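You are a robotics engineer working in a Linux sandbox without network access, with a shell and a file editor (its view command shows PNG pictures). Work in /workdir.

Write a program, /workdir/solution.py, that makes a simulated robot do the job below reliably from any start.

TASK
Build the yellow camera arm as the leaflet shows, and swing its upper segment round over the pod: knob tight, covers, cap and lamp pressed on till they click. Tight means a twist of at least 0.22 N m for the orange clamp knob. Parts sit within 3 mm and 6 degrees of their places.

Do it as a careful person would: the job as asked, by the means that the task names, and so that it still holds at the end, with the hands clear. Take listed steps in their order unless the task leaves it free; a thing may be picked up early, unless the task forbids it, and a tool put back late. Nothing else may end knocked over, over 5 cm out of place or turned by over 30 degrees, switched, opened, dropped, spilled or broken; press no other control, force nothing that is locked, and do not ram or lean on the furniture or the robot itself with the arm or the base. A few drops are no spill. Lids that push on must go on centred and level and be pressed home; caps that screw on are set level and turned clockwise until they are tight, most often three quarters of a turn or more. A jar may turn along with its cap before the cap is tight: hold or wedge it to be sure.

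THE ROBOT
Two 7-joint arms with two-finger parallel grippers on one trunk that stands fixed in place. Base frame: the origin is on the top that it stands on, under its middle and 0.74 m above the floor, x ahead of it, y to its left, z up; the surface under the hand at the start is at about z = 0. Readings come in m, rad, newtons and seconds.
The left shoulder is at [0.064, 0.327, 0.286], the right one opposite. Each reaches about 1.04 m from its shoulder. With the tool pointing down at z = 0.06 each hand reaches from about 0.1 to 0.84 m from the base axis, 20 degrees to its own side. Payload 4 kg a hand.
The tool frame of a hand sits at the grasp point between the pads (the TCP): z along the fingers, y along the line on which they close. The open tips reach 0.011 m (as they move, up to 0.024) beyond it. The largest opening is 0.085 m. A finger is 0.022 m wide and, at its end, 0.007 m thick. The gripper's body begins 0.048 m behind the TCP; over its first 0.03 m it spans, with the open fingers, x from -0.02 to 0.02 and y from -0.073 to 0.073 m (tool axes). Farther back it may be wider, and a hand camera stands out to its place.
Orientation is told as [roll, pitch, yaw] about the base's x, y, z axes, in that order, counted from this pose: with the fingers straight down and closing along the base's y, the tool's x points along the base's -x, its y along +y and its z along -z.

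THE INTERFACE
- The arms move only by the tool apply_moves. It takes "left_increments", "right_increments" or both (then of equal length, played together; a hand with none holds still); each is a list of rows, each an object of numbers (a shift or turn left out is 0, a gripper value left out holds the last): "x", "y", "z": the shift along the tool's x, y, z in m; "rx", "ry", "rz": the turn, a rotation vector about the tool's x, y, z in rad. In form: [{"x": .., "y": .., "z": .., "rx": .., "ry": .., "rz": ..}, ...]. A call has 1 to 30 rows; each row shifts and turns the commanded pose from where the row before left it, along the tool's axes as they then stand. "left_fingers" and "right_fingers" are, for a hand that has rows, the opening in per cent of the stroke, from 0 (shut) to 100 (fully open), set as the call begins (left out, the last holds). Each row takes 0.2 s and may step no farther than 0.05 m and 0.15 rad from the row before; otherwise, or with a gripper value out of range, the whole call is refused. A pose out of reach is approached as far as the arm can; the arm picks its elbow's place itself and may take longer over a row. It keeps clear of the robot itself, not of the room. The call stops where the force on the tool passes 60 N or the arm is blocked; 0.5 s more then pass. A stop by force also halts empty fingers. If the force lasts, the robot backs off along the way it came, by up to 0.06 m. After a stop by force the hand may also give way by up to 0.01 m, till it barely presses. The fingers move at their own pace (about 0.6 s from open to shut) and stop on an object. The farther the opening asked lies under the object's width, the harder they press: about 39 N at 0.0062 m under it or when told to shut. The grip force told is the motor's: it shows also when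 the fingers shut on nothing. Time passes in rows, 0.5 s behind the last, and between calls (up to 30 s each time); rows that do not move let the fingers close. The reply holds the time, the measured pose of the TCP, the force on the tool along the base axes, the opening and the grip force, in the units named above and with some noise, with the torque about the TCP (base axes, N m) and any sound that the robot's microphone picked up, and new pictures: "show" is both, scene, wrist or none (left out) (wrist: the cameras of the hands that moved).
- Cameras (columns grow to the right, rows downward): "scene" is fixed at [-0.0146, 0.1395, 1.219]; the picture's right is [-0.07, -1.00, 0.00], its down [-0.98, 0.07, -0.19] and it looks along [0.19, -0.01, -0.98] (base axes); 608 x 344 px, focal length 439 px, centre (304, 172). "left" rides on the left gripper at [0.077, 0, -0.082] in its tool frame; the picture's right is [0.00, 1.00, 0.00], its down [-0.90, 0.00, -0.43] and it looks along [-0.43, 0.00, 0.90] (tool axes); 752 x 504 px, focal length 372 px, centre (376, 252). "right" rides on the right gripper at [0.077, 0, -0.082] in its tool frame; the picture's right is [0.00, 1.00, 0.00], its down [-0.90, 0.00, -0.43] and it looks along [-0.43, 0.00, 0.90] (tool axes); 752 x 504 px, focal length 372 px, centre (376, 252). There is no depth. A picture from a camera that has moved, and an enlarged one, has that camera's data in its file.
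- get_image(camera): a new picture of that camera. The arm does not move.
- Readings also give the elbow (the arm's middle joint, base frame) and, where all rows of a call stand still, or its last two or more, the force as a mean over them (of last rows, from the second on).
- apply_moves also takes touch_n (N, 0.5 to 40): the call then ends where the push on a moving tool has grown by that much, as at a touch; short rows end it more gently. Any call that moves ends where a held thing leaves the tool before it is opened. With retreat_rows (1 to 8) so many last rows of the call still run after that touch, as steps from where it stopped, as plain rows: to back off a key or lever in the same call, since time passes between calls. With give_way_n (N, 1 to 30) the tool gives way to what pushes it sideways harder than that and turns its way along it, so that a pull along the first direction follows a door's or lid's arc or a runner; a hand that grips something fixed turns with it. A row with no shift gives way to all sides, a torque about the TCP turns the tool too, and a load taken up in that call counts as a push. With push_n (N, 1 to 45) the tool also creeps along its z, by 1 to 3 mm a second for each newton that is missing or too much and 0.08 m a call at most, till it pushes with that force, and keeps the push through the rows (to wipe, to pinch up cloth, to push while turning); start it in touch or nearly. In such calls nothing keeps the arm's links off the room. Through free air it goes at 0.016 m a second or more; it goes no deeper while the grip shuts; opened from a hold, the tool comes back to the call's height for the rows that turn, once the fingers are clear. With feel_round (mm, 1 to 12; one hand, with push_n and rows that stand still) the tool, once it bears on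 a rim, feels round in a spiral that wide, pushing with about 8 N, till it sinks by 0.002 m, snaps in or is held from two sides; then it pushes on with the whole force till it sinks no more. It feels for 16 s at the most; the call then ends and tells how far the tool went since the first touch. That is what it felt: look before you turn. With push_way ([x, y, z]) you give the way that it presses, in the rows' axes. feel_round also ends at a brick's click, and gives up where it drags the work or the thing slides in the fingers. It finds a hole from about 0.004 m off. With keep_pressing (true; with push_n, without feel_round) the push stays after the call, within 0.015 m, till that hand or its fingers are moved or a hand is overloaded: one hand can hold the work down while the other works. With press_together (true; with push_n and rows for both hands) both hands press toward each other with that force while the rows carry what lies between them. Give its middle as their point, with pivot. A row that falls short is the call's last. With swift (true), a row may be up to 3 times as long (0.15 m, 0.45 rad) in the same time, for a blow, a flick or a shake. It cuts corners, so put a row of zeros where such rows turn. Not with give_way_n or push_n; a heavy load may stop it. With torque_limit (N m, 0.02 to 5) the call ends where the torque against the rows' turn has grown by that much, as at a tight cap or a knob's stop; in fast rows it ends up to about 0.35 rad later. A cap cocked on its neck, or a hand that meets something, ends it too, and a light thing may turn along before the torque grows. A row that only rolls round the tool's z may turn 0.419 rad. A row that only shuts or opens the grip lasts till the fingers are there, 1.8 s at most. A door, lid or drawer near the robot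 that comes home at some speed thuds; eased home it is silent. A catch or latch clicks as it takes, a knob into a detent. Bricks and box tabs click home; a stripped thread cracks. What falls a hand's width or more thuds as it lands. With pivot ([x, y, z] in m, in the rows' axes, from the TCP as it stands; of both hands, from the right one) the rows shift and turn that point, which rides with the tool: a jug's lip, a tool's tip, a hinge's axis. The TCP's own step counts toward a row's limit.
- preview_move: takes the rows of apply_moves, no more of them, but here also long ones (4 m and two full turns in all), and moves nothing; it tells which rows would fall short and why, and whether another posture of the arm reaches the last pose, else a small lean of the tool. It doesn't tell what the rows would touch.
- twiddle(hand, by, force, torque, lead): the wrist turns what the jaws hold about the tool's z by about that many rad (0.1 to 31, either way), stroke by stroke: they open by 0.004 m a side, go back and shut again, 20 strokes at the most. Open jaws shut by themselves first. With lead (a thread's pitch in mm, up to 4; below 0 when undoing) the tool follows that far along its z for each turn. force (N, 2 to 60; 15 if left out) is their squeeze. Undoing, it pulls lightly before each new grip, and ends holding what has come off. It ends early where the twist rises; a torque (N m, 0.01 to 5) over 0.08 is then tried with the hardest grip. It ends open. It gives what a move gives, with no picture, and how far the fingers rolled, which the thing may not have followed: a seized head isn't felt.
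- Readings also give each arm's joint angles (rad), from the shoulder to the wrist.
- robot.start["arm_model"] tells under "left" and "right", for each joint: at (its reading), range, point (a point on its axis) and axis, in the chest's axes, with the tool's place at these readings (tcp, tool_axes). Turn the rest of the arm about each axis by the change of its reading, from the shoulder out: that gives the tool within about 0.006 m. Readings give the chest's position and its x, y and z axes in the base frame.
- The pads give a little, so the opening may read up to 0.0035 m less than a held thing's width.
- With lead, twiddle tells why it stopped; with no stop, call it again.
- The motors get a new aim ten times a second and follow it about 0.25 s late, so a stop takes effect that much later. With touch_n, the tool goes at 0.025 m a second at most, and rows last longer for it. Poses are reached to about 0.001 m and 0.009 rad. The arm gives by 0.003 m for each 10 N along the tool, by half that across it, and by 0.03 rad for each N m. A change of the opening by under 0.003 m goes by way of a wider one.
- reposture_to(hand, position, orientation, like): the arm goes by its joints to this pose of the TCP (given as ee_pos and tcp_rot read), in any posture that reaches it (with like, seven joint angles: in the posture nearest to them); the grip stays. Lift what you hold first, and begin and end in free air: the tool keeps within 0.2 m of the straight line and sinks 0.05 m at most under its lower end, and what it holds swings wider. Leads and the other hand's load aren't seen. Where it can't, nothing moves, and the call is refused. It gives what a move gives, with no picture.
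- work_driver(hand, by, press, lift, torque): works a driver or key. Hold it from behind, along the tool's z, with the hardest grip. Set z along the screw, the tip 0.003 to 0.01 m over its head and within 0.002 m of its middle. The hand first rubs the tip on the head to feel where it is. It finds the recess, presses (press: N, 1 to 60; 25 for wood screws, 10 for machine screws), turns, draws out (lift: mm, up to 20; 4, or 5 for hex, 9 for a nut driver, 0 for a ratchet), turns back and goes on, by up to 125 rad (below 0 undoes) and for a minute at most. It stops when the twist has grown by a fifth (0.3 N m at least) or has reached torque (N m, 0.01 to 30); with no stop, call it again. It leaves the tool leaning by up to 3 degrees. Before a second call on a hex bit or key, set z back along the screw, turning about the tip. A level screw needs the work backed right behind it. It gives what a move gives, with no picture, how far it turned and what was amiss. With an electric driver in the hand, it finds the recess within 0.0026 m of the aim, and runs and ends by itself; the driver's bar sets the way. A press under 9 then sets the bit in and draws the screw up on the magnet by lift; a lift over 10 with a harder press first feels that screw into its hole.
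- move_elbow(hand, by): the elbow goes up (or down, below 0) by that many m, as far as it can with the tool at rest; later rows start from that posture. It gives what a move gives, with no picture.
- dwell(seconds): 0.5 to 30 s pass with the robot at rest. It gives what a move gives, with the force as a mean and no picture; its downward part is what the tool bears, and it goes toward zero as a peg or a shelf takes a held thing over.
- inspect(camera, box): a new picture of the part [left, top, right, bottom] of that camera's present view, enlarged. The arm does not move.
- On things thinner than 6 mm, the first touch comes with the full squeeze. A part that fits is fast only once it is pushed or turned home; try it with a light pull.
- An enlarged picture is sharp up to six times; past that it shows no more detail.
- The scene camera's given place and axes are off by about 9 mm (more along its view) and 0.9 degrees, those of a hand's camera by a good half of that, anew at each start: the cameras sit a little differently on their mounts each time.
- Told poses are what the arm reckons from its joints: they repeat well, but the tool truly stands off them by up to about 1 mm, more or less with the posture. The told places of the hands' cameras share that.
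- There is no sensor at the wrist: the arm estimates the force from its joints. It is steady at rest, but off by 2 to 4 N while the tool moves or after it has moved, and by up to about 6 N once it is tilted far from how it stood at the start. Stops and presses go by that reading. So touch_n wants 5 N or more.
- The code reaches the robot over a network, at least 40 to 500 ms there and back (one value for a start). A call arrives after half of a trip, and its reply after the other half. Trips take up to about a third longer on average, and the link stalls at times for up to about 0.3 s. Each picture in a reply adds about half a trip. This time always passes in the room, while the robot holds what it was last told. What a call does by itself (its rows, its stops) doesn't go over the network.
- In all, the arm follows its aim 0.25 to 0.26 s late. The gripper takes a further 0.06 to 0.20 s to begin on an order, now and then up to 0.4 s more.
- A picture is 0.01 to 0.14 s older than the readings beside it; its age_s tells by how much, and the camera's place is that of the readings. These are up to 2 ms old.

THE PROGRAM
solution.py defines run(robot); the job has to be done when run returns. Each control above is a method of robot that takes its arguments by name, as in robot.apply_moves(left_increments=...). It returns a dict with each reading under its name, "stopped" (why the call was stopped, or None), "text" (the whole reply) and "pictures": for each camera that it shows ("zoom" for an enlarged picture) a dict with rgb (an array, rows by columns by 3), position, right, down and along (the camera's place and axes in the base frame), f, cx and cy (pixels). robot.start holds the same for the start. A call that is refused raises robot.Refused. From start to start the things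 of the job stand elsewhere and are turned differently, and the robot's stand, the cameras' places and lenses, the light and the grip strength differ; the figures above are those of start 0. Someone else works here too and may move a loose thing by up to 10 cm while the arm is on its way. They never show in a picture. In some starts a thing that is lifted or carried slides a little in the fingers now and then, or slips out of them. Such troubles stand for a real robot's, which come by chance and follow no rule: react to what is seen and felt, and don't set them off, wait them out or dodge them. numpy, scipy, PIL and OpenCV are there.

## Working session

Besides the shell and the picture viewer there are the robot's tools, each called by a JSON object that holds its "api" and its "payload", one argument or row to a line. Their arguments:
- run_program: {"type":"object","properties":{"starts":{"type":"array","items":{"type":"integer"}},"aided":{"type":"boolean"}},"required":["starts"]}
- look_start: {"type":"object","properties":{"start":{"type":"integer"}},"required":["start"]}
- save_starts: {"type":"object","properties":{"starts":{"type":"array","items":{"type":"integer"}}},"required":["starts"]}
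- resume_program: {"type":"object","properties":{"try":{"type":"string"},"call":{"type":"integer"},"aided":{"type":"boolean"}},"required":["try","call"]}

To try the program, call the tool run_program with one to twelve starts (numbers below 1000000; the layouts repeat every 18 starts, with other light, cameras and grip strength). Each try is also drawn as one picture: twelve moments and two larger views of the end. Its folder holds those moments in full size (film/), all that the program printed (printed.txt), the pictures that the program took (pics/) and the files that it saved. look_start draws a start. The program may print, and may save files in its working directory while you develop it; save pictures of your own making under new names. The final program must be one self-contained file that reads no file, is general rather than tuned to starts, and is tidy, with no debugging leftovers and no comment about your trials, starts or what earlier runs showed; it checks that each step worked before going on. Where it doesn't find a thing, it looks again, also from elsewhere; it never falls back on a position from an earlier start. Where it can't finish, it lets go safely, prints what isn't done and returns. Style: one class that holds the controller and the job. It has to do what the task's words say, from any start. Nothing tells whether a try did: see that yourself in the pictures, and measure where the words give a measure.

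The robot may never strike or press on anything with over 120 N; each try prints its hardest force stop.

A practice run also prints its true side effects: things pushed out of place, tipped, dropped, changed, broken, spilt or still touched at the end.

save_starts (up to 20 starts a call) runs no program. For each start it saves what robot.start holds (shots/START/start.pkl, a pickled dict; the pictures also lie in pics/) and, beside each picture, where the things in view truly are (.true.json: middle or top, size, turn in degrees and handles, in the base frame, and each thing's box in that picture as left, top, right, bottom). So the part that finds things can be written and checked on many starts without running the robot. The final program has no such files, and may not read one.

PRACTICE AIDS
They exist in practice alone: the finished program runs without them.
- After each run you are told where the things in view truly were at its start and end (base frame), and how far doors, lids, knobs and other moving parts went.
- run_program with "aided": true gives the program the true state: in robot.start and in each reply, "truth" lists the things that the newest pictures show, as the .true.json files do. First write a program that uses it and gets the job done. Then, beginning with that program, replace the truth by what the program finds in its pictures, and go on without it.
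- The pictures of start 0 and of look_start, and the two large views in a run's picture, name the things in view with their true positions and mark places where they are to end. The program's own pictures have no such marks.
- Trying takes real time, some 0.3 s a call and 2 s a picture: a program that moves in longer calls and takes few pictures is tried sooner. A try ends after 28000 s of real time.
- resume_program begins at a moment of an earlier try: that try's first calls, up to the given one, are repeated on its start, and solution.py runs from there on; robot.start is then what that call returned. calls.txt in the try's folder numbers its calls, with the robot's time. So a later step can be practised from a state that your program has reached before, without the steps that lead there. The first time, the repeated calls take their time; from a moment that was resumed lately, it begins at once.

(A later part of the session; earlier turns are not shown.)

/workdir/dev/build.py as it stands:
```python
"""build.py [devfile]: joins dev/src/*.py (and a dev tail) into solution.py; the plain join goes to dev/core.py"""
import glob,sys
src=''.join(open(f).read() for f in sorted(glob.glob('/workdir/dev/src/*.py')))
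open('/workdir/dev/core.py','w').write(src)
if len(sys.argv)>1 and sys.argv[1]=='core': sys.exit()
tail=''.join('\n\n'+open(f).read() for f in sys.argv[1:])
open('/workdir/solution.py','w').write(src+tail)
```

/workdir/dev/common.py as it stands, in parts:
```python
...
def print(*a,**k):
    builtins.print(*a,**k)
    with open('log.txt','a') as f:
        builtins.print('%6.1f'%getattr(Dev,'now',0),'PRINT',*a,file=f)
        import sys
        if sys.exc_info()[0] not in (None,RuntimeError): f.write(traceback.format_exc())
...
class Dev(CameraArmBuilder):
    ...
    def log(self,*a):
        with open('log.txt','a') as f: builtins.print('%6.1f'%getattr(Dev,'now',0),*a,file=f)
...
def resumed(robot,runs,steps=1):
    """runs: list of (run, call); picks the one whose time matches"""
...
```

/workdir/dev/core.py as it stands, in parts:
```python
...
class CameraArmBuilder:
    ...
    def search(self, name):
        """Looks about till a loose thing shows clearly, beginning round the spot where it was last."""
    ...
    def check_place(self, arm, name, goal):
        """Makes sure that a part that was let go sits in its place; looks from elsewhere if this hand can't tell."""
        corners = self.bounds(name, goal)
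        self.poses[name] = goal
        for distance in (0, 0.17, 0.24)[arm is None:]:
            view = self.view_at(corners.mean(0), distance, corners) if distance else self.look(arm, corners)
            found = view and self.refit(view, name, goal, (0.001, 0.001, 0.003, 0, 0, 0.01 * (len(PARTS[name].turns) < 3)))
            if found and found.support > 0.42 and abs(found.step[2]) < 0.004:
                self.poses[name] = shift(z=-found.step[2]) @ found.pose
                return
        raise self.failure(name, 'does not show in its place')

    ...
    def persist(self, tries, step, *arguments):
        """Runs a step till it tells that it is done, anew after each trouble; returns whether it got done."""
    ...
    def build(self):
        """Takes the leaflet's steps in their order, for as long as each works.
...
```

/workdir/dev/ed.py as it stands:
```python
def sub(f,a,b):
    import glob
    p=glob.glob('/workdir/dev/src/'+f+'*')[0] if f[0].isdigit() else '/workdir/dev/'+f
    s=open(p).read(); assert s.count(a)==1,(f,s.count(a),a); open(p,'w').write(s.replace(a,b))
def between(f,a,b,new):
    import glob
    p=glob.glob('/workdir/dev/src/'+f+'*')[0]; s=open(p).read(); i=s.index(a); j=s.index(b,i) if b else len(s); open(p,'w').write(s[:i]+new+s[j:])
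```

```bash
cd /workdir/dev; cat src/10_head* src/20_shapes*; cat common.py t_j.py lg.sh
```

```text
"""Builds the yellow camera arm of the leaflet with two arms and their hand cameras.

Poses are 4 x 4 matrices; shapes are written in mm and kept in m. The rig is the base plate with its
post: its frame stands on the bench under the post, x away from the label and y towards the lug.
"""
import functools
import itertools
from types import SimpleNamespace as Record

import cv2
import numpy as np
from scipy.fft import fft2, ifft2, next_fast_len
from scipy.optimize import minimize
from scipy.spatial.transform import Rotation

MM = 0.001
DEG = np.pi / 180
GRAIN = 0.2 * MM
inv = np.linalg.inv
norm = np.linalg.norm


def shift(x=0.0, y=0.0, z=0.0):
    offset = np.stack(np.broadcast_arrays(x, y, z), -1)
    pose = np.tile(np.eye(4), offset.shape[:-1] + (1, 1))
    pose[..., :3, 3] = offset
    return pose


def turn(axis, angle):
    i, j = {'x': (1, 2), 'y': (2, 0), 'z': (0, 1)}[axis]
    pose = np.tile(np.eye(4), np.shape(angle) + (1, 1))
    pose[..., i, i] = pose[..., j, j] = np.cos(angle)
    pose[..., j, i] = np.sin(angle)
    pose[..., i, j] = -np.sin(angle)
    return pose


def motion(step):
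    """The pose for a shift and a rotation vector."""
    step = np.asarray(step, float)
    pose = shift(*np.moveaxis(step[..., :3], -1, 0))
    pose[..., :3, :3] = Rotation.from_rotvec(step[..., 3:]).as_matrix()
    return pose


def step_of(pose):
    """The shift and the rotation vector of a pose."""
    return np.concatenate([pose[..., :3, 3], Rotation.from_matrix(pose[..., :3, :3]).as_rotvec()], -1)


def carry(pose, points):
    return points @ np.swapaxes(pose[..., :3, :3], -1, -2) + pose[..., None, :3, 3]


def heading(vector):
    return np.arctan2(vector[..., 1], vector[..., 0])


def fingertip(width):
    """How far the fingertips reach beyond the TCP at this opening."""
    return np.sqrt(0.0575 ** 2 - (width / 2 - 0.0055) ** 2) - 0.033


def solid(profile, at=(0, 0), core=(0, 0), taper=0.0, hollow=False):
    """A profile of (radius, height) pairs, anticlockwise, swept round a rectangle of half sides `core`.

    Along x the radius grows by `taper` for each unit of length. A hollow solid is cut out of those before it.
    """
    profile = np.reshape(profile, (-1, 2)) * MM
    (radius, high), low = profile.max(0), profile[:, 1].min()
    section = np.zeros((int((high - low) / GRAIN) + 2, int(radius / GRAIN) + 3), np.uint8)
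    cv2.fillPoly(section, [np.round((profile - (0, low)) / GRAIN).astype(int)], 1)
    return Record(profile=profile, at=np.array([*at, 0]) * MM, core=np.array(core) * MM, taper=taper, hollow=hollow,
                  radius=radius, low=low, high=high, section=section > 0)


def block(radius, low, high, bore=0, **where):
    return solid((bore, low, radius, low, radius, high, bore, high), **where)


DOWN = turn('x', np.pi)
FULLY_OPEN = 0.085
LENS = shift(0.077, 0, -0.082) @ turn('y', -25.5 * DEG) @ turn('z', 90 * DEG)

# Balls (x, y, z, radius) round the gripper: those of a finger count from its tip's inner edge.
FINGER_BALLS = MM * np.array([
    (7.5, 3.5, -3.5, 3.5), (2.5, 3.5, -3.5, 3.5), (4.5, 7, -12, 7), (4.5, 7, -21, 7), (4.5, 7, -31, 7),
    (5, 16, -42, 9), (13, 8, -45, 7), (7, 26, -51, 9), (7, 26, -64, 11)])
HAND_BALLS = MM * np.array([
    (0, 0, -69, 21), (0, 28, -72, 22), (0, -28, -72, 22), (0, 55, -76, 19), (0, -55, -76, 19),
    (0, 0, -112, 43), (0, 0, -150, 49), (84, 0, -100, 23), (55, 0, -115, 22), (60, 25, -155, 30),
    (60, -25, -155, 30), (-40, 0, -102, 26)])
# Boxes that hide things from the hand camera: two corners, counted from a fingertip's inner edge.
GRIPPER_BOXES = MM * np.array([((-12, -0.5, -39), (12, 8, 1)), ((-9, 0, -45), (9, 15, -4)),
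                               ((-20, -4, -120), (20, 35, -37)), ((-20, -50, -120), (20, 60, -56))])
RAY_STEPS = MM * np.concatenate([[1, 2], np.arange(3.5, 40, 2.5), np.arange(42, 130, 6)])
# Balls along the arm: from joint, to joint, share of the way, radius with a margin.
LINK_BALLS = np.array([
    (1, 3, 0.45, 0.065), (1, 3, 0.62, 0.065), (1, 3, 0.8, 0.07), (3, 5, 0, 0.09), (3, 5, 0.25, 0.07),
    (3, 5, 0.5, 0.06), (3, 5, 0.75, 0.065), (5, 7, 0, 0.075), (5, 7, 0.18, 0.062), (5, 7, 0.35, 0.055)])
# How far each joint swings the hand, and the joint angles from which the way points of a trip are drawn.
JOINT_WEIGHTS = np.array([1, 1.3, 1, 1, 0.5, 0.6, 0.25])
TRAVEL_RANGE = np.array([(-2.9, -0.9, -1, 0.6, -2.8, 0.4, -2.8), (2.9, 1.3, 1, 2.35, 2.8, 1.95, 2.8)])
# The robot's camera mast as rods: one end, other end, radius.
MAST = (((0, 0, 0), (0, 0, 0.045), 0.058), ((0, 0, 0), (0, 0, 0.12), 0.028),
        ((-0.125, 0, 0.1), (0.095, 0, 0.1), 0.027), ((0, 0, 0.1), (-0.19, 0, 0.78), 0.028),
        ((-0.19, 0, 0.75), (-0.15, 0, 1.05), 0.07))

FINGER = [block(4.7, 0.15, 1.65, at=(0, 18.75), core=(6.3, 14.05)),
          block(4.7, 1.65, 6.75, at=(0, 18.75), core=(6.3, 14.05)),
          block(0.3, 6.75, 13.5, at=(0, 21.4), core=(7, 15))]

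# The two segments of the yellow arm both count from the foot of its elbow, with x along the segment.
LOWER = [block(25.6, 0, 27.8, at=(85, 0), core=(85, 0)), block(20.3, 0, 27.8, at=(197.5, 0), core=(27.5, 0), taper=-0.19),
         block(20.6, 27.8, 49.6, at=(170, 0)), block(22.5, 27.8, 37), block(12.2, -1, 51, at=(170, 0), hollow=True),
         block(4.3, -1, 29, at=(225, 0), hollow=True), block(0.3, 20.5, 28, at=(85, 0), core=(39.7, 9.1), hollow=True)]
UPPER = [block(21.9, 37, 58.2, at=(59, 0), core=(59, 0), taper=-0.019), block(7.35, 58.2, 64),
         block(14.5, 36, 59, at=(118, 0), hollow=True), block(0.3, 51, 58.4, at=(60, 0), core=(27.9, 9.1), hollow=True)]
SHAPES = {
    'rig': [block(0.5, 0, 8, at=(-47.5, -95), core=(96, 178.2)), block(0.3, 8, 8.2, at=(-122, -60), core=(9.4, 64.5)),
            solid((20.5, 8, 28, 8, 28, 20, 22, 20, 20.5, 18.5), at=(-102.2, -229)),
            solid((0, 8, 43.8, 8, 43.8, 18, 30.2, 30.5, 0, 30.5)), solid((0, 30.5, 30.2, 30.5, 27.8, 80, 0, 80)),
            solid((0, 80, 12, 80, 12, 135.6, 10.1, 137.5, 0, 137.5)),
            solid((0, 137.5, 3.8, 137.5, 3.8, 161.8, 2.8, 162.8, 0, 162.8)),
            solid((4.3, 64.5, 15, 64.5, 15, 87.3, 5.8, 87.3, 4.3, 85.8), at=(0, 55)),
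            block(0.5, 65, 80, at=(0, 36), core=(10.5, 10.5))],
    'holder': [block(0.5, 0, 4, core=(67.5, 33.5)), block(0.5, 4, 26, core=(61.5, 25.5)),
               block(11, 6, 27, at=(-34, 0), hollow=True), block(5, 6, 27, at=(41, 0), hollow=True)],
    'arm': LOWER + UPPER, 'lower': LOWER, 'upper': UPPER,
    'pod': [solid((0, 0, 18.4, 0, 21.2, 36.5, 23.2, 37, 23.2, 43.2, 25.4, 43.2, 25.4, 44.6, 0, 44.6)),
            block(22.7, 44.6, 44.8)],
    'ring': [solid((12.6, 0, 25.85, 0, 25.85, 7.7, 13.5, 7.7, 12.6, 6.8))],
    'washer': [solid((4.4, 0, 19.85, 0, 19.85, 7.7, 5.3, 7.7, 4.4, 6.8))],
    'pin': [solid((0, 0, 2.5, 0, 3.8, 2.5, 3.8, 42, 7.5, 42, 7.5, 46.5, 9, 48.5, 9, 61, 8.6, 62.5, 7.5, 63.6, 6, 64, 0, 64))],
    'knob': [block(12.1, 0, 10), block(19.85, 10, 19.8),
             solid((0, 19.8, 19.4, 19.8, 19.4, 22.3, 18.85, 24.5, 17.3, 26.2, 15.2, 26.8, 0, 26.8))],
    'cap': [solid((0, 7, 9.3, 7, 9.3, 0, 18, 0, 18, 11, 17.6, 12.7, 16.4, 13.9, 14.8, 14.4, 0, 14.4))],
    'short': [block(0.5, 0, 5.2, core=(26.9, 7.8)), block(1.5, 5.2, 12.3, core=(29, 11.3))],
    'long': [block(0.5, 0, 5.2, core=(38.9, 7.8)), block(1.5, 5.2, 12.3, core=(41, 11.3))],
    'sleeve': [solid((10.3, 0, 13.9, 0, 13.9, 22, 20.05, 22, 20.05, 29.6, 11.8, 29.6, 10.3, 28.1))],
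    'camera': [block(10, 0, 46), solid((0, 46, 17.5, 46, 19.05, 47.5, 19.05, 79.7, 17.1, 81.7, 0, 81.7)),
               solid((0, 81.7, 6.05, 81.7, 6.05, 86.7, 5.05, 87.7, 0, 87.7))],
    'lamp': [block(12, 0, 7.5), solid((0, 7.5, 12, 7.5, 12, 20, 11.3, 23, 9.3, 25.1, 6.6, 25.9, 0, 25.9))],
}
# For each colour the ranges of hue, saturation and value, and the least share of a thing that has it.
COLOURS = {name: Record(ranges=np.reshape(figures[:6], (3, 2)).T, share=figures[6]) for names, figures in (
    ('mat', (195, 225, 0.095, 0.27, 0.2, 1, 1)), ('rig holder washer sleeve', (-60, 300, 0, 0.09, 0.55, 2, 0.7)),
    ('cap', (-60, 300, 0, 0.09, 0.5, 0.92, 0.85)), ('short long', (-60, 300, 0, 0.09, 0.15, 0.68, 0.7)),
    ('ring', (30, 43, 0.25, 1, 0.3, 2, 0.5)), ('arm', (43, 58, 0.22, 1, 0.3, 2, 0.5)),
    ('pin', (-15, 10, 0.2, 1, 0.3, 2, 0.28)), ('knob', (11, 29, 0.25, 1, 0.3, 2, 0.5)),
    ('lamp', (125, 165, 0.18, 1, 0.3, 2, 0.45)), ('pod', (220, 240, 0.25, 1, 0.3, 2, 0.25)),
    ('camera', (205, 222, 0.255, 0.6, 0.2, 0.8, 0.3))) for name in names.split()}
WHITE_BALANCE = np.array([0.99, 1, 1.03], 'f4')
# The angles from upright at which things rest on the bench, and those at which they may after a fall.
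LEANS = {'pin': (84,), 'camera': (0, 90)}
TUMBLES = {'pod': (81, 180), 'knob': (52, 87, 180), 'cap': (91, 180), 'short': (180,), 'long': (180,),
           'sleeve': (74, 180), 'lamp': (93, 180)}
# A flat part that is let go on its edge at this angle tips over the right way up.
TIPPING = {'cap': (70,), 'short': (70,), 'long': (70,)}
# The doubt about the six motions of the yellow arm, and of a small part, that has come to rest askew.
ARM_ASKEW = np.array([0.002, 0.002, 0.005, 0.06, 0.03, 0.01])
PART_ASKEW = np.array([0.003, 0.003, 0.003, 0.1, 0.1, 0])
# The corners of the mat in front of the leaflet, less a margin, in the rig's frame.
MAT = np.array([(-0.45, -0.68), (0.03, 0.48)])
# Spots round the rig to look at, and a grid over the bench beside and behind the leaflet's front.
SURVEY = np.array([(0, 0.27, 0), (-0.25, 0.25, 0), (-0.22, -0.1, 0), (-0.25, -0.45, 0), (0, -0.5, 0)])
CELL = 0.004
REAR = np.stack(np.meshgrid(np.arange(-0.1, 0.3, CELL), np.arange(-0.9, 0.7, CELL), 0, indexing='ij'), -1)[:, :, 0]
DECKS = ('rig', 'lower', 'upper')


def part(base, place, entry, width, tips, along=0, pinch=None, repeats=24, proud=0, drop=0, shut_to=0):
    """Where a part goes on its base and how it is held, from figures in mm.

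    `entry` is the height above its place at which it starts to engage. The pads close across `width` with
    their tips at the height `tips`, or round the height `pinch` when the part lies on its side. `repeats`
    tells in how many turns about its axis it fits. It stands `proud` of its place till it is pressed or screwed
    home, or is let go `drop` above it. The fingers are told the opening `shut_to`, which spares a frail part.
    """
    return Record(base=base, place=shift(*np.array(place) * MM), entry=entry * MM, width=width * MM, tips=tips * MM,
                  along=along * MM, pinch=(pinch or tips + 4) * MM, proud=proud * MM, drop=drop * MM,
                  shut_to=shut_to * MM, turns=turn('z', np.arange(repeats) * 2 * np.pi / repeats))


PARTS = {
    'pod': part('rig', (-102.2, -229, 8), entry=12, width=50, tips=25, pinch=38, shut_to=46.5),
    'ring': part('rig', (0, 0, 80), entry=83, width=50, tips=1.3, drop=16),
    'arm': part('rig', (0, -170, 88), entry=75, width=50.8, tips=6, along=110, pinch=29.1, repeats=1),
    'pin': part('lower', (225, 0, -14), entry=42, width=18, tips=45, pinch=58),
    'washer': part('rig', (0, 0, 138), entry=25, width=37, tips=1.3),
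    'knob': part('rig', (0, 0, 146), entry=17, width=39, tips=9, pinch=16, proud=8),
    'cap': part('upper', (0, 0, 58.2), entry=6, width=36, tips=2, pinch=7, proud=1.5),
    'short': part('upper', (60, 0, 53), entry=5, width=26, tips=6.6, repeats=2, proud=1.5),
    'long': part('lower', (85, 0, 22.7), entry=5, width=26, tips=6.6, repeats=2, proud=1.5),
    'sleeve': part('upper', (118, 0, 36.2), entry=22, width=39, tips=23.3, pinch=26),
    'camera': part('sleeve', (0, 0, -16.2), entry=46, width=38, tips=55, pinch=64),
    'lamp': part('camera', (0, 0, 81.7), entry=6, width=24, tips=5, pinch=14, proud=1.5),
}
PARTS['arm'].place = PARTS['arm'].place @ turn('z', 90 * DEG)
# The leaflet's order; the swing is checked once more before the knob clamps the yellow arm.
STEPS = tuple('pod ring arm pin swing washer swing knob cap short long sleeve camera lamp'.split())
CLICKING = ('cap', 'short', 'long', 'lamp')
# Where fingertips press on a part: along it, its height there, and their opening.
PRESS_SPOTS = {name: MM * np.array(spot) for name, spot in dict(
    arm=(172, 49.6, 22), cap=(0, 14.4, 6), short=(0, 12.3, 3), long=(0, 12.3, 3), lamp=(0, 25.9, 3)).items()}
BORE = 170 * MM
SWING = 120 * DEG
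PITCH = 1.25 * MM
# Tilts of the hand: the last serves only to turn a part over, and the heavy yellow arm takes only the first three.
TILTS = np.array([0, 15, -15, 30, -30, 45, -40, 58]) * DEG
# In a tight spot the hand may come turned and rolled against a part, which the pads then bring into line.
SKEWS = sorted(((yaw * DEG, roll * DEG) for yaw in (0, 20, -20, 40, -40) for roll in (0, 13, -13)), key=norm)
import pickle, time, os, traceback, builtins
NAMES={'bronze thrust ring':'ring','yellow jointed arm':'arm','red locating pin':'pin','test pod':'pod','thick washer':'washer','nylon sleeve':'sleeve','round camera':'camera','orange clamp knob':'knob','long cable cover':'long','short cable cover':'short','grey elbow cap':'cap','green signal lamp':'lamp','parts holder':'holder','camera arm upper segment':'upper'}
class Spy:
    """keeps the newest truth"""
    def __init__(s,r): s.r=r; s.truth={}; s.n=0
    def __getattr__(s,k):
        f=getattr(s.r,k)
        if not callable(f) or k=='Refused': return f
        def g(**a):
            x=f(**a); s.n+=1
            if k in('inspect','get_image'): s.truth={NAMES[t['name']]:t for t in x.get('truth') or [] if t['name'] in NAMES}
            return x
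        return g
def print(*a,**k):
    builtins.print(*a,**k)
    with open('log.txt','a') as f:
        builtins.print('%6.1f'%getattr(Dev,'now',0),'PRINT',*a,file=f)
        import sys
        if sys.exc_info()[0] not in (None,RuntimeError): f.write(traceback.format_exc())
def r1(x,n=1): return np.round(np.asarray(x,float),n).tolist()
class Dev(CameraArmBuilder):
    """Logs calls, keeps pictures."""
    def log(self,*a):
        with open('log.txt','a') as f: builtins.print('%6.1f'%getattr(Dev,'now',0),*a,file=f)
    def note(self,r):
        Dev.now=r['time']; self.last=r; return super().note(r)
    def call(self,control,**k):
        try: return super().call(control,**k)
        except self.robot.Refused as e:
            self.log('REFUSED',control,str(e)[:300],k.get('hand'),r1(self.arms[k.get('hand')=='right'].q,2),r1(k.get('like',0),2),r1(k.get('position',0),3)); self.last=None; raise
        finally:
            r=self.last
            if r is not None and control!='dwell':
                side=k.get('hand') or ('left' if 'left_increments' in k else 'right')
                arm=self.arms[side=='right']
                known=('time','left_','right_','chest','left joints','right joints')
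                extra=[l for l in r['text'].split('\n') if l and not l.startswith(known)]
                opts={a:(len(b) if a.endswith('increments') else r1(b,2) if not isinstance(b,(str,bool)) else b) for a,b in k.items() if a not in('like','position','orientation','hand','push_way')}
                self.log(' #%d'%self.robot.n,control[:5],side[0],' '.join('%s=%s'%(a.replace(side+'_','')[:9],b) for a,b in opts.items()),'p',r1(arm.pose[:3,3]*1000),'w%.1f'%(arm.width*1000),'g%.0f'%r[side+'_gripper_force'],'F',r[side+'_ft_force'],('q',r1(arm.q,2)) if control=='twiddle' else '','STOP' if r['stopped'] else '',' | '.join(e[:260] for e in extra if not e.startswith(('pic','Pic','scene','truth'))))
    def look(self,arm,points=None):
        v=super().look(arm,points); self.nv=getattr(self,'nv',0)+1
        d=dict(vars(v)); d.pop('image'); d.pop('fresh'); d.update(poses=dict(self.poses),held=arm.held,hold=arm.hold,side=arm.side,width=arm.width,lens=arm.lens,truth=self.robot.truth)
        d['rgb']=cv2.imencode('.jpg',v.rgb,[cv2.IMWRITE_JPEG_QUALITY,97,cv2.IMWRITE_JPEG_SAMPLING_FACTOR,cv2.IMWRITE_JPEG_SAMPLING_FACTOR_444])[1]
        pickle.dump(d,open('v%03d.pkl'%self.nv,'wb')); self.log('VIEW',self.nv,arm.side,'zoom %.1f'%(v.f/372)); return v
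    quiet=False
    def likeliest_rest(self,view,name,pose):
        self.quiet=True
        try: return super().likeliest_rest(view,name,pose)
        finally: self.quiet=False
    def refit(self,view,name,pose,spread,frame=None,within=1.0):
        r=super().refit(view,name,pose,spread,frame,within)
        if self.quiet: return r
        t=self.robot.truth.get(name); e=''
        if t and name not in('upper',):
            c=carry(r.pose,np.array([0.107*(name=='arm'),0,t['size'][2]/2]))[0]; e='err %s tilt %s'%(r1((c-t['centre'])*1000),t['tilt'])
        self.log('   fit',name,r1(r.step*np.repeat([1000,1/DEG],3)),'sup %.2f n %d'%(r.support,r.count),e); return r
    def mount(self,name):
        self.log('=====',name,'#%d'%self.robot.n); self.save(); return super().mount(name)
    def swing(self):
        self.log('=====','swing','#%d'%self.robot.n); self.save(); ok=super().swing(); self.log('SWING',ok,r1(np.array(self.swing_way()[1:])/DEG,2)); return ok
    def save(self):
        d={k:v for k,v in vars(self).items() if k not in('robot','last','troubles')}
        d['arms']=[Record(**{**vars(a),'first_view':Record(f=a.first_view.f,centre=a.first_view.centre,rgb=np.zeros((504,752,0)))}) for a in self.arms]
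        pickle.dump(d,open('state%d.pkl'%self.robot.n,'wb'))
    def plan(self,name,direct,skew=(0,0)):
        p=super().plan(name,direct,skew)
        if (p or direct) and not any(a.held for a in self.arms): self.log('PLAN',name,direct,r1(np.array(skew)/DEG),'lean %.0f'%(np.arccos(np.clip(self.poses[name][2,2],-1,1))/DEG),p and (p.arm.side,r1(p.cost),r1(np.arccos(-p.way[0][2,2])/DEG)))
        return p
    def seat(self,arm,tool):
        ok=super().seat(arm,tool); self.log('SEAT',arm.held,r1(ok*1000),r1((arm.pose-tool)[:3,3]*1000),'tilt %.0f'%(np.arccos(-tool[2,2])/DEG)); return ok
    def lose(self,name):
        self.log('LOSE',name); super().lose(name)
    def notice(self,view):
        super().notice(view); self.log('SEEN',' '.join('%s%d%s'%(n[:4],100*e.score,'@%.0f'%(np.arccos(max(-1,e.pose[2,2]))/DEG) if e.pose[2,2]<0.9 else '') for n,e in self.best_sightings().items()))

def resumed(robot,runs,steps=1):
    """runs: list of (run, call); picks the one whose time matches"""
    import glob
    for run,call in runs:
        d=pickle.load(open('/workdir/runs/%s/state%d.pkl'%(run,call),'rb'))
        if all(abs(a.q-robot.start[a.side+'_joint angles']).max()<0.02 for a in d['arms']): break
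    else: raise SystemExit('no state')
    b=Dev.__new__(Dev); b.__dict__.update(d); b.robot=Spy(robot); b.robot.n=call; b.troubles=(RuntimeError,ValueError,robot.Refused); b.note(robot.start); b.failures=[]
    if 'to_do' not in d:
        nm=[l.split()[2] for l in open('/workdir/runs/%s/log.txt'%run) if ' ===== ' in l and l.split()[3]=='#%d'%call][0]
        b.to_do=list(STEPS[STEPS.index(nm):])
    b.to_do=b.to_do[:steps]
    return b
def run(robot):
    b=Dev(Spy(robot))
    try: b.run()
    except Exception as e:
        print('FAILED',repr(e)); b.log(traceback.format_exc())
    b.log('CPU %.0f'%time.process_time())
#!/bin/bash
# lg.sh run [from] [to] : compact log
f=$(ls -d /workdir/runs/$1 /workdir/runs/$1* 2>/dev/null|head -1)/log.txt
awk -v a="${2:-0}" -v b="${3:-99999}" '$1+0>=a && $1+0<=b' $f | grep -v ' dwell ' | sed -e 's/increment=/n/; s/q3 [-0-9.]*//; s/, /,/g; s/  */ /g; s/stopped in row/row/; s/ (left hand)//; s/ (right hand)//; s/the force on the tool changed by as much as was asked.*/touch/; s/push_way=[^ ]*//' | cut -c1-${W:-210}
```

```bash
cd /workdir; python3 - <<'E'
import glob,re,collections
S=collections.defaultdict(list)
for f in sorted(glob.glob('runs/02[2-6]_*/log.txt')):
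    L=open(f).read().split('\n'); cur=None; last=None
    for l in L:
        if ' ===== ' in l:
            nm=l.split()[2]
            if cur and last and cur!=nm and cur!='swing': S[cur].append((last,f[5:17]))
            cur=nm; last=None
        m=re.search(r'fit (\w+) .* sup ([\d.]+) n (\d+)',l)
        if m and m[1]==cur: last=float(m[2])
    if cur and last and cur!='swing': S[cur].append((last,f[5:17]))
for k,v in S.items():
    v.sort(); print(k,len(v),[a for a,_ in v[:8]],'med',v[len(v)//2][0],[b for _,b in v[:3]])
E
W=170 dev/lg.sh 026_start136 | tail -22
```

```text
pod 54 [0.45, 0.66, 0.69, 0.7, 0.73, 0.74, 0.75, 0.75] med 0.81 ['026_start136', '023_start35/', '025_start125']
ring 43 [0.65, 0.69, 0.7, 0.7, 0.7, 0.72, 0.72, 0.73] med 0.77 ['023_start32/', '025_start113', '023_start26/']
arm 37 [0.45, 0.61, 0.61, 0.64, 0.66, 0.66, 0.67, 0.68] med 0.73 ['023_start32/', '024_start37/', '025_start111']
pin 26 [0.61, 0.62, 0.63, 0.63, 0.65, 0.68, 0.7, 0.71] med 0.78 ['023_start28/', '025_start110', '023_start32/']
washer 26 [0.66, 0.67, 0.67, 0.72, 0.73, 0.73, 0.76, 0.76] med 0.83 ['024_start37/', '023_start31/', '025_start117']
knob 25 [0.34, 0.62, 0.62, 0.62, 0.63, 0.63, 0.63, 0.65] med 0.68 ['024_start37/', '023_start35/', '025_start115']
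cap 24 [0.71, 0.76, 0.77, 0.77, 0.79, 0.8, 0.81, 0.82] med 0.85 ['025_start112', '023_start32/', '023_start34/']
short 24 [0.34, 0.78, 0.81, 0.82, 0.83, 0.83, 0.84, 0.84] med 0.85 ['023_start54/', '023_start32/', '023_start31/']
long 22 [0.88, 0.88, 0.88, 0.89, 0.89, 0.89, 0.89, 0.89] med 0.92 ['023_start19/', '025_start111', '025_start115']
sleeve 22 [0.75, 0.76, 0.79, 0.8, 0.81, 0.81, 0.81, 0.82] med 0.84 ['025_start114', '023_start31/', '025_start115']
camera 22 [0.72, 0.72, 0.72, 0.77, 0.77, 0.78, 0.78, 0.79] med 0.8 ['023_start24/', '023_start31/', '025_start114']
lamp 22 [0.77, 0.77, 0.77, 0.79, 0.8, 0.8, 0.81, 0.81] med 0.84 ['023_start29/', '025_start119', '025_start123']
 357.1 fit arm [0.1,0.1,-0.2,0.3,0.1,-0.1] sup 0.60 n 432 err [0.7,-0.7,1.8] tilt 1
 357.1 fit rig [0.8,-1.1,0.7,0.0,0.0,0.0] sup 0.69 n 237 
 359.7 #158 apply l n8 p [449.4,210.1,197.2] w49.3 g26 F [0.3,-0.4,-4.9] 
 366.3 #159 apply l n30 touch_n=10.0 p [449.7,209.1,116.8] w48.7 g27 F [-1.8,-0.8,3.8] 
 366.3 SEAT arm 0.9 [0.2,0.2,1.8] tilt 1
 368.1 #160 apply l n1 fingers=71.53 p [449.8,209.1,117.0] w60.9 g0 F [0.3,-1.4,-0.2] 
 371.4 #161 apply l n14 p [369.2,209.8,221.6] w60.9 g0 F [1.0,-0.6,-0.7] 
 372.5 VIEW 27 left zoom 1.0
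 372.5 fit arm [-0.1,0.0,1.1,0.0,0.0,0.3] sup 0.76 n 570 err [-0.0,-1.3,0.8] tilt 1
 372.5 ===== pod #163
 375.6 #164 apply l n8 p [327.0,29.4,171.7] w60.9 g0 F [0.2,-0.7,-2.0] 
 377.5 #165 apply l n1 fingers=100.0 p [326.4,28.3,171.6] w85.3 g0 F [0.0,-0.7,-1.6] 
 378.6 VIEW 28 left zoom 2.4
 378.6 fit pod [4.3,-1.3,1.0,0.0,0.0,0.0] sup 0.35 n 422 err [-1.0,-2.1,-4.0] tilt 59
 379.8 #168 apply l n2 p [318.0,33.2,103.1] w85.3 g0 F [0.9,0.4,-2.0] 
 380.8 VIEW 29 left zoom 2.4
 380.8 fit pod [1.4,-1.8,0.7,0.0,0.0,0.0] sup 0.45 n 519 err [0.3,-3.9,-4.1] tilt 59
 382.2 #171 apply l n3 p [317.4,34.8,222.3] w85.3 g0 F [0.4,0.0,-2.9] 
 386.4 #172 repos l p [397.6,528.6,241.6] w85.3 g0 F [0.3,-0.9,-1.7] 
 390.4 #173 repos l p [-67.1,705.5,267.8] w85.3 g0 F [2.5,-0.8,-0.7] 
 390.4 PRINT The camera arm is built.
 390.4 CPU 92
```

```bash
cd /workdir/dev; cat src/30_motion*
```

```text
class CameraArmBuilder:
    """The controller of both arms, their eyes, and the job."""

    def __init__(self, robot):
        self.robot = robot
        self.troubles = (RuntimeError, ValueError, LookupError, cv2.error, robot.Refused)
        self.arms = [self.describe_arm(side) for side in ('left', 'right')]
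        self.to_do = list(STEPS)
        self.poses = {}
        self.loose = {*PARTS, 'holder'}
        self.sightings = []
        self.last_seen = {}
        self.failures = []
        self.heard = ''
        self.fallen = set()
        self.bare = REAR[..., 0] < 0.055
        self.clutter = np.zeros(self.bare.shape)
        self.random = np.random.default_rng(0)
        self.note(robot.start)

    # ---- Talking to the robot

    def note(self, reply):
        for arm in self.arms:
            arm.q = np.array(reply[arm.side + '_joint angles'])
            arm.width, arm.grip = reply[arm.side + '_width'], reply[arm.side + '_gripper_force']
            arm.pose = shift(*reply[arm.side + '_ee_pos'])
            arm.pose[:3, :3] = Rotation.from_euler('xyz', reply[arm.side + '_tcp_rot']).as_matrix() * (-1, 1, -1)
        return reply

    def call(self, control, **arguments):
        """Runs a control, and gives up the step where a part has left the fingers."""
        reply = self.note(getattr(self.robot, control)(**arguments))
        self.heard += str(reply.get('heard', ''))
        for arm in self.arms:
            if arm.held and (arm.grip < 1 or arm.width < PARTS[arm.held].width - 0.007):
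                name, arm.held = arm.held, None
                self.poses[name] = arm.pose @ arm.hold
                self.fallen.add(name)
                self.lose(name)
                self.set_fingers(arm, PARTS[name].width + 0.01)
                raise RuntimeError(f'the {name} slipped out of the fingers')
        return reply

    def play(self, arm, steps, opening=None, **options):
        """Plays rows of six numbers; ends early where the robot stops a call."""
        rows = [dict(zip(('x', 'y', 'z', 'rx', 'ry', 'rz'), map(float, step))) for step in steps]
        if opening is not None:
            options[arm.side + '_fingers'] = float(np.clip(100 * opening / FULLY_OPEN, 0, 100))
        for first in range(0, len(rows), 30):
            reply = self.call('apply_moves', **{arm.side + '_increments': rows[first:first + 30]}, **options)
            if reply['stopped']:
                break
        return reply

    def glide(self, arm, *targets, pace=0.04, **options):
        """Moves the tool along straight lines through these poses, by at most `pace` a row."""
        poses = [arm.pose]
        for target in targets:
            step = step_of(inv(poses[-1]) @ target)
            count = int(max(norm(step[:3]) / pace, norm(step[3:]) / 0.14)) + 1
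            poses += list(poses[-1] @ motion(np.arange(1, count + 1)[:, None] / count * step))
        poses = np.array(poses)
        return self.play(arm, step_of(inv(poses[:-1]) @ poses[1:]), **options)

    # ---- Kinematics

    def describe_arm(self, side):
        """Turns the robot's arm model back to zero joint angles, where the arm stands straight up."""
        model = self.robot.start['arm_model'][side]
        points, axes = np.array(model['point'] + [model['tcp']]), np.array(model['axis'])
        tool = np.eye(4)
        tool[:3, :3] = np.transpose(model['tool_axes'])
        for i in reversed(range(7)):
            back = Rotation.from_rotvec(-model['at'][i] * axes[i] / norm(axes[i])).as_matrix()
            points[i:] = (points[i:] - points[i]) @ back.T + points[i]
            axes[i:] = axes[i:] @ back.T
            tool[:3, :3] = back @ tool[:3, :3]
        points += self.robot.start['chest position']
        return Record(side=side, base=points[0], links=shift(*np.diff(points, axis=0).T), tool=np.round(tool),
                      sign=np.sign(axes[:, 1] + axes[:, 2]), limits=np.array(model['range']),
                      shoulder=np.array([*points[0, :2], points[1, 2]]), lengths=np.diff(points[1::2, 2]),
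                      lens=LENS, lens_support=0, first_view=None, held=None, hold=None, tries=0, parked=False)

    @staticmethod
    def forward(arm, q):
        """The tool's pose, the joints' places with the TCP, and the joints' axes."""
        frame = shift(*arm.base)
        places, axes = [], []
        for i in range(7):
            frame = frame @ turn('zy'[i % 2], q[..., i] * arm.sign[i])
            places.append(frame[..., :3, 3])
            axes.append(frame[..., :3, 2 - i % 2] * arm.sign[i])
            frame = frame @ arm.links[i]
        return frame @ arm.tool, np.stack(places + [frame[..., :3, 3]], -2), np.stack(axes, -2)

    def approach(self, arm, q, target, rounds, free=1.0):
        """Least joint motion towards a pose, which is also how the robot follows rows."""
        for _ in range(rounds):
            pose, places, axes = self.forward(arm, q)
            jacobian = np.concatenate([np.cross(axes, places[..., 7:, :] - places[..., :7, :]), axes], -1) * free
            twist = np.cross(pose[..., :3, :3], target[..., :3, :3], axis=-2).sum(-1) / 2
            error = np.concatenate([target[..., :3, 3] - pose[..., :3, 3], twist], -1)
            normal = np.swapaxes(jacobian, -1, -2) @ jacobian + 1e-5 * np.eye(6)
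            q = q + (jacobian @ np.linalg.solve(normal, error[..., None]))[..., 0]
        return q

    def inverse(self, arm, targets):
        """Joint angles with the elbow up for many tool poses, and how far they stay from the limits."""
        upper, fore, hand = arm.lengths
        wrist = targets[:, :3, 3] - hand * targets[:, :3, 2] - arm.shoulder
        span = norm(wrist, axis=1)
        elbow = np.arccos(np.clip((span ** 2 - upper ** 2 - fore ** 2) / (2 * upper * fore), -1, 0.999))
        lean = np.arccos(wrist[:, 2] / span) - np.arctan2(fore * np.sin(elbow), upper + fore * np.cos(elbow))
        rest = inv(turn('z', heading(wrist)) @ turn('y', lean + elbow)) @ targets @ inv(arm.tool)
        side = np.where(rest[:, 0, 2] < 0, -1, 1)
        q = np.stack([heading(wrist), lean, 0 * lean, elbow, np.arctan2(side * rest[:, 1, 2], side * rest[:, 0, 2]),
                      side * np.arccos(np.clip(rest[:, 2, 2], -1, 1)),
                      np.arctan2(side * rest[:, 2, 1], -side * rest[:, 2, 0])], -1) * arm.sign
        q = self.approach(arm, q, targets, 3, free=(np.arange(7) != 2)[:, None])
        missed = norm(self.forward(arm, q)[0] - targets, axis=(1, 2)) > 0.003
        return q, np.where(missed, -1, self.slack(arm, q))

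    @staticmethod
    def slack(arm, q):
        """The least angle to a joint limit, a stretched elbow or a straight wrist."""
        limits = np.minimum(q - arm.limits[:, 0], arm.limits[:, 1] - q).min(-1)
        return np.minimum(limits, np.minimum(q[..., 3] - 0.3, abs(q[..., 5]) - 0.25))

    # ---- Keeping clear of things

    @staticmethod
    def rod(one, other, radius):
        along = np.subtract(other, one)
        pose = shift(*np.add(one, other) / 2) @ turn('z', heading(along)) @ turn('y', np.arccos(along[2] / norm(along)))
        return pose, (0, 0, radius, norm(along) / 2)

    def obstacles(self, arm, skip, with_other):
        """Everything in the way as prisms: a pose, and half sides of the core, radius and half height."""
        prisms = [self.rod(*piece) for piece in MAST]
        prisms += [self.rod(each.shoulder * (1, 1, 0), each.shoulder + (0, 0, 0.055), 0.058) for each in self.arms]
        prisms.append(self.rod(arm.shoulder - (0, 0, 0.055), arm.shoulder + (0, 0, 0.06), 0.085))
        if with_other:
            other = self.other(arm)
            pose, places, axes = self.forward(other, other.q)
            prisms += [self.rod(other.shoulder - 0.08 * axes[1], other.shoulder + 0.08 * axes[1], 0.058)]
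            prisms += [self.rod(places[1] + 0.15 * (places[3] - places[1]), places[3], 0.065), self.rod(places[3], places[5], 0.07)]
            prisms += [self.rod(places[i] - (0, 0, 0.08), places[i] + (0, 0, 0.08), 0.085) for i in (3, 5)]
            prisms.append((pose @ shift(0.025, 0, -0.14), (0.02, 0.01, 0.07, 0.17)))
        for name, pose in self.poses.items():
            if name not in skip and name != arm.held:
                prisms += [(pose @ shift(*s.at[:2], (s.low + s.high) / 2),
                            (*s.core, s.radius + abs(s.taper) * s.core[0], (s.high - s.low) / 2))
                           for s in SHAPES[name] if not s.hollow]
        return inv([pose for pose, _ in prisms]).astype('f4'), np.array([size for _, size in prisms], 'f4')

    @staticmethod
    def hand_balls(width):
        finger = FINGER_BALLS + (0, width / 2, fingertip(width), 0)
        return np.vstack([finger * (x, y, 1, 1) for x in (1, -1) for y in (1, -1)] + [HAND_BALLS])

    @staticmethod
    def load_balls(name, hold):
        """Balls round a held part, in the tool's frame."""
        balls = []
        for s in SHAPES[name]:
            along = np.linspace(-s.core[0], s.core[0], 1 + int(s.core[0] / 0.015))
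            radius = max(s.radius + s.core[1], min((s.high - s.low) / 2, 0.012))
            heights = np.unique(np.clip([s.low + radius / 2, s.high - radius / 2], s.low, s.high))
            balls += [(*carry(hold, s.at + (x, 0, z))[0], radius) for x in along for z in heights if not s.hollow]
        return np.array(balls)

    def thing_distance(self, arm, points, skip, with_other):
        """Distance to the robot itself and to the things that are known."""
        frames, sizes = self.obstacles(arm, skip, with_other)
        x, y, z = (abs(points.astype('f4') @ frames[:, i, :3].T + frames[:, i, 3]) for i in range(3))
        radial = np.sqrt(np.maximum(x - sizes[:, 0], 0) ** 2 + np.maximum(y - sizes[:, 1], 0) ** 2) - sizes[:, 2]
        return np.sqrt((np.maximum(radial, 0) ** 2 + np.maximum(z - sizes[:, 3], 0) ** 2).min(-1))

    def room_distance(self, points):
        """Distance to the bench, the wall behind it, and the leaflet and other things that stand about."""
        distance = points[..., 2]
        if 'rig' not in self.poses:
            return distance - 0.27
        local = carry(inv(self.poses['rig']), points)
        cells = np.clip((local - REAR[0, 0])[..., :2] / CELL + 0.5, 0, np.array(self.bare.shape) - 1).astype(int)
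        slope = np.maximum((distance - 1.4 * (local[..., 0] - 0.055)) / 1.72, distance - 0.275)
        behind = np.maximum(slope, self.clutter[cells[..., 0], cells[..., 1]])
        return np.minimum(np.minimum(distance, behind), 0.285 - local[..., 0])

    def clearance(self, arm, q, width, load=None, skip=(), with_other=True):
        """The least distance of arm, hand and load from everything else, for many postures."""
        pose, places, _ = self.forward(arm, q)
        balls = self.hand_balls(width) if load is None else np.vstack([self.hand_balls(width), load])
        one, other, share = LINK_BALLS[:, 0].astype(int), LINK_BALLS[:, 1].astype(int), LINK_BALLS[:, 2:3]
        centres = np.concatenate([carry(pose, balls[:, :3]), places[:, one] * (1 - share) + places[:, other] * share], 1)
        things = self.thing_distance(arm, centres, skip, with_other)
        radii = np.concatenate([balls[:, 3], LINK_BALLS[:, 3]])
        shoulder, upper = places[:, 1:2], places[:, 3:4] - places[:, 1:2]
        offsets = centres[:, :len(balls)] - shoulder
        along = np.clip(np.sum(offsets * upper, -1, keepdims=True) / arm.lengths[0] ** 2, 0, 1)
        things[:, :len(balls)] = np.minimum(things[:, :len(balls)], norm(offsets - along * upper, axis=-1) - 0.055)
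        return (np.minimum(things, self.room_distance(centres)) - radii).min(-1)

    # ---- Travelling

    def free_part(self, arm, path, ends, margin):
        """A row of postures as far as it keeps its margin and height; near the tight ends of a trip it only has to gain room."""
        postures = np.vstack([ends, path])
        clear = self.clearance(arm, postures, arm.width, self.load_balls(arm.held, arm.hold) if arm.held else None)
        tool = self.forward(arm, postures)[0][:, :3, 3]
        needed = (clear[:2] - 0.003 + 6 * margin * norm(tool[2:, None] - tool[:2], axis=2)).min(1)
        height = (tool[:2, 2] - 0.04 + 0.7 * norm((tool[2:, None] - tool[:2])[..., :2], axis=2)).min(1)
        return path[np.cumprod((clear[2:] >= np.minimum(margin, needed)) & (tool[2:, 2] > np.minimum(0.15, height))) > 0]

    def line(self, arm, one, other):
        """Postures on the straight line between two, a row apart."""
        poses = self.forward(arm, np.linspace(one, other, 9))[0]
        steps = step_of(inv(poses[:-1]) @ poses[1:])
        count = 8 * max(norm(steps[:, :3], axis=1).max() / 0.042, norm(steps[:, 3:], axis=1).max() / 0.135)
        return np.linspace(one, other, int(count) + 2)

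    @staticmethod
    def tucked(azimuth, roll, lean=-0.1):
        """A posture with the hand drawn in and up, pointing down."""
        return np.array([azimuth, lean, 0, 1.7, 0, np.pi - 1.7 - lean, roll])

    def route(self, arm, goal):
        """A free chain of straight joint moves: trees grow from both ends, at first upwards, till they meet."""
        ends = np.array([arm.q, goal])
        lifted, slack = self.inverse(arm, (shift(z=[[0.06], [0.12], [0.2]]) @ self.forward(arm, ends)[0]).reshape(-1, 4, 4))
        targets = [goal, arm.q, *np.where(slack[:, None] > 0, lifted, np.tile(ends, (3, 1))), *(self.tucked(q[0], q[6]) for q in ends)]
        trees = [[[q]] for q in ends]

        def grow(tree, target):
            chain = tree[np.argmin(norm((np.array([each[-1] for each in tree]) - target) * JOINT_WEIGHTS, axis=1))]
            path = self.line(arm, chain[-1], target)
            free = self.free_part(arm, path, ends, margin)
            if len(free) == len(path) or len(free) > 3:
                tree.append([*chain, target if len(free) == len(path) else free[len(free) * 2 // 3]])
            return len(free) == len(path)

        for count in range(1200):
            margin, own, opposite = np.clip(0.024 - count * 0.00003, 0.006, 0.02), trees[count % 2], trees[1 - count % 2]
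            if count >= len(targets):
                middle = own[self.random.integers(len(own))][-1] if count % 4 < 2 else self.tucked(self.random.uniform(*np.sort(ends[:, 0])), 0)
                targets.append(np.clip(middle + self.random.normal(0, 1, 7) * (0.3, 0.35, 0, 0.35, 0.3, 0.35, 1), *TRAVEL_RANGE))
            grow(own, targets[count])
            if grow(opposite, own[-1][-1]):
                break
        else:
            raise RuntimeError(f'no free way for the {arm.side} arm')
        chain, short = [*trees[0][-1], *trees[1][-1][-2::-1]], [arm.q]
        while len(chain) > 1:
            paths = ((i, self.line(arm, chain[0], chain[i])) for i in range(len(chain) - 1, 1, -1))
            chain = chain[next((i for i, path in paths if len(self.free_part(arm, path, ends, margin)) == len(path)), 1):]
            short.append(chain[0])
        return short[1:]

    def reposture(self, arm, goal, splits=3):
        """Moves joint by joint, in halves where the way is long or the robot refuses it whole."""
        poses = self.forward(arm, np.linspace(arm.q, goal, 9))[0]
        if norm(np.diff(poses[:, :3, 3], axis=0), axis=1).sum() < 0.6 or not splits:
            angles = Rotation.from_matrix(poses[-1, :3, :3] * (-1, 1, -1)).as_euler('xyz')
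            try:
                return self.call('reposture_to', hand=arm.side, position=poses[-1, :3, 3].tolist(),
                                 orientation=angles.tolist(), like=goal.tolist())
            except self.robot.Refused:
                if not splits:
                    raise
        reply = self.reposture(arm, (arm.q + goal) / 2, splits - 1)
        return reply if reply['stopped'] else self.reposture(arm, goal, splits - 1)

    def follow(self, arm, goal):
        """One straight joint move: by rows where the elbow won't wander, else joint by joint."""
        path = self.line(arm, arm.q, goal)
        expected = [arm.q]
        for pose in self.forward(arm, path[1:])[0]:
            expected.append(self.approach(arm, expected[-1], pose, 2))
        expected = np.array(expected)
        rows_work = self.slack(arm, expected).min() > 0.02 and len(self.free_part(arm, expected, path[[0, -1]], 0.015)) == len(path)
        drift = abs(expected[-1] - goal).max()
        if not rows_work or drift > 0.45 or self.slack(arm, expected[-1]) < min(0.25, self.slack(arm, goal) - 0.03):
            try:
                return self.reposture(arm, goal)
            except self.robot.Refused:
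                if not rows_work:
                    raise
        return self.glide(arm, *self.forward(arm, self.line(arm, arm.q, goal)[1:])[0], pace=0.048)

    def other(self, arm):
        return self.arms[arm is self.arms[0]]

    def go(self, arm, goal):
        for q in self.route(arm, goal):
            reply = self.follow(arm, q)
            if reply['stopped'] or norm(arm.pose - self.forward(arm, q)[0]) > 0.06:
                raise RuntimeError(f'the {arm.side} arm was held up on its way')

    def park(self, arm):
        """Turns an arm away to its own side or, where the wall is too near for that, raises it."""
        roll = np.clip(arm.q[6], -2, 2)
        turned = np.array([self.tucked(azimuth, roll, 0.25) for azimuth in np.linspace(0, -1.9, 8)])
        raised = np.array([(azimuth, -0.1, 0, 0.65, 0, 0.7, roll) for azimuth in (0.4, 0.8, 1.2)])
        if self.clearance(arm, turned, arm.width, with_other=False).min() > 0.01:
            rest = turned[-1]
        else:
            rest = raised[np.minimum(self.clearance(arm, raised, arm.width), 0.05).argmax()]
        self.go(arm, rest)
        arm.parked = True

    def travel(self, arm, goal):
        """Takes an arm to a posture, once the other one is out of the way."""
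        if not self.other(arm).parked:
            self.park(self.other(arm))
        arm.parked = False
        self.go(arm, goal)
```

```bash
cd /workdir/dev; python3 - <<'E'
from ed import *
sub('60','''        """Makes sure that a part that was let go sits in its place; looks from elsewhere if this hand can't tell."""
''','''        """Makes sure that a part sits in its place; looks from elsewhere if the hand that put it there can't tell.

        Where no hand has felt it go in, the picture has to be more convincing.
        """
''')
sub('60',"found.support > 0.42 and","found.support > (0.42 if arm else 0.55) and")
E
cat > t_r.py <<'E'
def run(robot):
    b=resumed(robot,[('026_start136',163)],1)
    try:
        b.build(); b.persist(3,b.stand_back); print('left',b.to_do)
    except Exception as e:
        print('FAILED',repr(e)); b.log(traceback.format_exc())
E
python3 build.py common.py t_r.py; ls ../runs/026_start136/*.pkl | grep state; sed -n 160,166p ../runs/026_start136/calls.txt | cut -c1-120
```

```text
../runs/026_start136/state113.pkl
../runs/026_start136/state137.pkl
../runs/026_start136/state163.pkl
../runs/026_start136/state24.pkl
../runs/026_start136/state50.pkl
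../runs/026_start136/state65.pkl
../runs/026_start136/state93.pkl
160 368.1 s apply_moves
161 371.4 s apply_moves
162 372.5 s dwell
163 372.6 s inspect
164 375.6 s apply_moves
165 377.5 s apply_moves
166 378.6 s dwell
```

{"api": "resume_program", "payload": {
  "try": "026_start136",
  "call": 163,
  "aided": true
}}

```text
start 136: the program ran to its end; ended at 513 s after 56 calls; force stops 0; side effects: none; picture: runs/027_start136/film.png
truly, at the start (base frame, m): bronze thrust ring middle [0.316, 0.413, 0.004], turned -158.0 degrees; yellow jointed arm middle [0.118, -0.059, 0.025], turned 88.0 degrees; red locating pin middle [0.232, 0.15, 0.007], turned -63.0 degrees; test pod middle [0.45, -0.372, 0.022], turned 43.0 degrees; thick washer middle [0.55, 0.356, 0.004], turned -106.0 degrees; nylon sleeve middle [0.263, -0.03, 0.015], turned 156.0 degrees; round camera middle [0.579, 0.443, 0.044], turned 132.0 degrees; orange clamp knob middle [0.27, 0.651, 0.014], turned -86.0 degrees; long cable cover middle [0.232, 0.311, 0.007], turned -86.0 degrees; short cable cover middle [0.221, -0.155, 0.007], turned -169.0 degrees; grey elbow cap middle [0.38, -0.125, 0.008], turned 150.0 degrees; green signal lamp middle [0.489, -0.196, 0.013], turned 54.0 degrees; leaflet middle [0.617, 0.056, 0.133], turned -89.0 degrees; camera arm upper segment middle [0.119, 0.004, 0.049], turned to 0.0 degrees (shut 0.0, open 120.0); parts holder middle [0.455, 0.48, 0.013], turned -90.0 degrees
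truly, at the end (base frame, m): yellow jointed arm middle [0.45, 0.208, 0.113], turned -90.0 degrees; red locating pin middle [0.232, 0.15, 0.007], turned -63.0 degrees; test pod middle [0.347, 0.042, 0.03], turned 6.0 degrees; thick washer middle [0.55, 0.356, 0.004], turned -106.0 degrees; nylon sleeve middle [0.263, -0.03, 0.015], turned 156.0 degrees; round camera middle [0.579, 0.443, 0.044], turned 132.0 degrees; orange clamp knob middle [0.27, 0.651, 0.014], turned -86.0 degrees; long cable cover middle [0.232, 0.311, 0.007], turned -86.0 degrees; short cable cover middle [0.221, -0.155, 0.007], turned -169.0 degrees; grey elbow cap middle [0.38, -0.125, 0.008], turned 150.0 degrees; green signal lamp middle [0.489, -0.196, 0.013], turned 54.0 degrees
truly, parts that move: camera arm upper segment turns from 0 (shut) to 120 (open) degrees: 0 at the start, 0 to 0.2 on the way, 0 at the end
Trouble: the pod does not show in its place.
left []
```

```bash
cd /workdir/dev; W=150 ./lg.sh 027_start136 | grep -E 'PRINT|PLAN|SEEN|SEAT|=====' | cut -c1-170; rm -rf /tmp/src_027; cp -r src /tmp/src_027; python3 build.py tail.py; cd ..; python3 -c "import ast;ast.parse(open('solution.py').read())"; wc -l solution.py; tail -5 solution.py; python3 -m pyflakes solution.py 2>&1 | head; awk 'length>140' solution.py | wc -l
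```

```text
 372.6 ===== pod #163
 382.9 PRINT Trouble: the pod does not show in its place.
 382.9 ===== pod #173
 385.7 SEEN shor93 long93 came87 hold87 wash86 lamp83 cap72 pin71@84 slee68 knob66 pod44@59
 396.9 SEEN shor93 long93 came87 hold87 wash86 lamp83 cap72 pin71@84 slee68 knob66 pod44@59
 409.8 SEEN shor93 long93 came87 hold87 wash86 lamp83 cap72 pin71@84 slee68 knob66 pod44@59
 421.6 SEEN shor93 long93 came87 hold87 wash86 lamp83 cap72 pin71@84 slee68 knob66 pod44@59
 433.6 SEEN shor93 long93 came87 hold87 wash86 lamp83 cap72 pin71@84 slee68 knob66 pod44@59
 440.8 SEEN shor93 long93 came87 hold87 wash86 lamp83 cap72 pin71@84 slee68 knob66 pod44@59
 450.1 SEEN shor93 long93 came87 hold87 wash86 lamp83 cap72 pin71@84 slee68 knob66 pod44@59
 450.1 PLAN pod True [0.0,0.0] lean 59 ('right',4.3,45.4)
 497.6 SEAT pod 0.6 [0.8,-0.2,0.6] tilt 46
 512.7 PRINT left []
1638 solution.py
        print(f'Not done: {", ".join(dict.fromkeys(self.to_do))}.' if self.to_do else 'The camera arm is built.')


def run(robot):
    CameraArmBuilder(robot).run()
python3.13: No module named pyflakes
6
```

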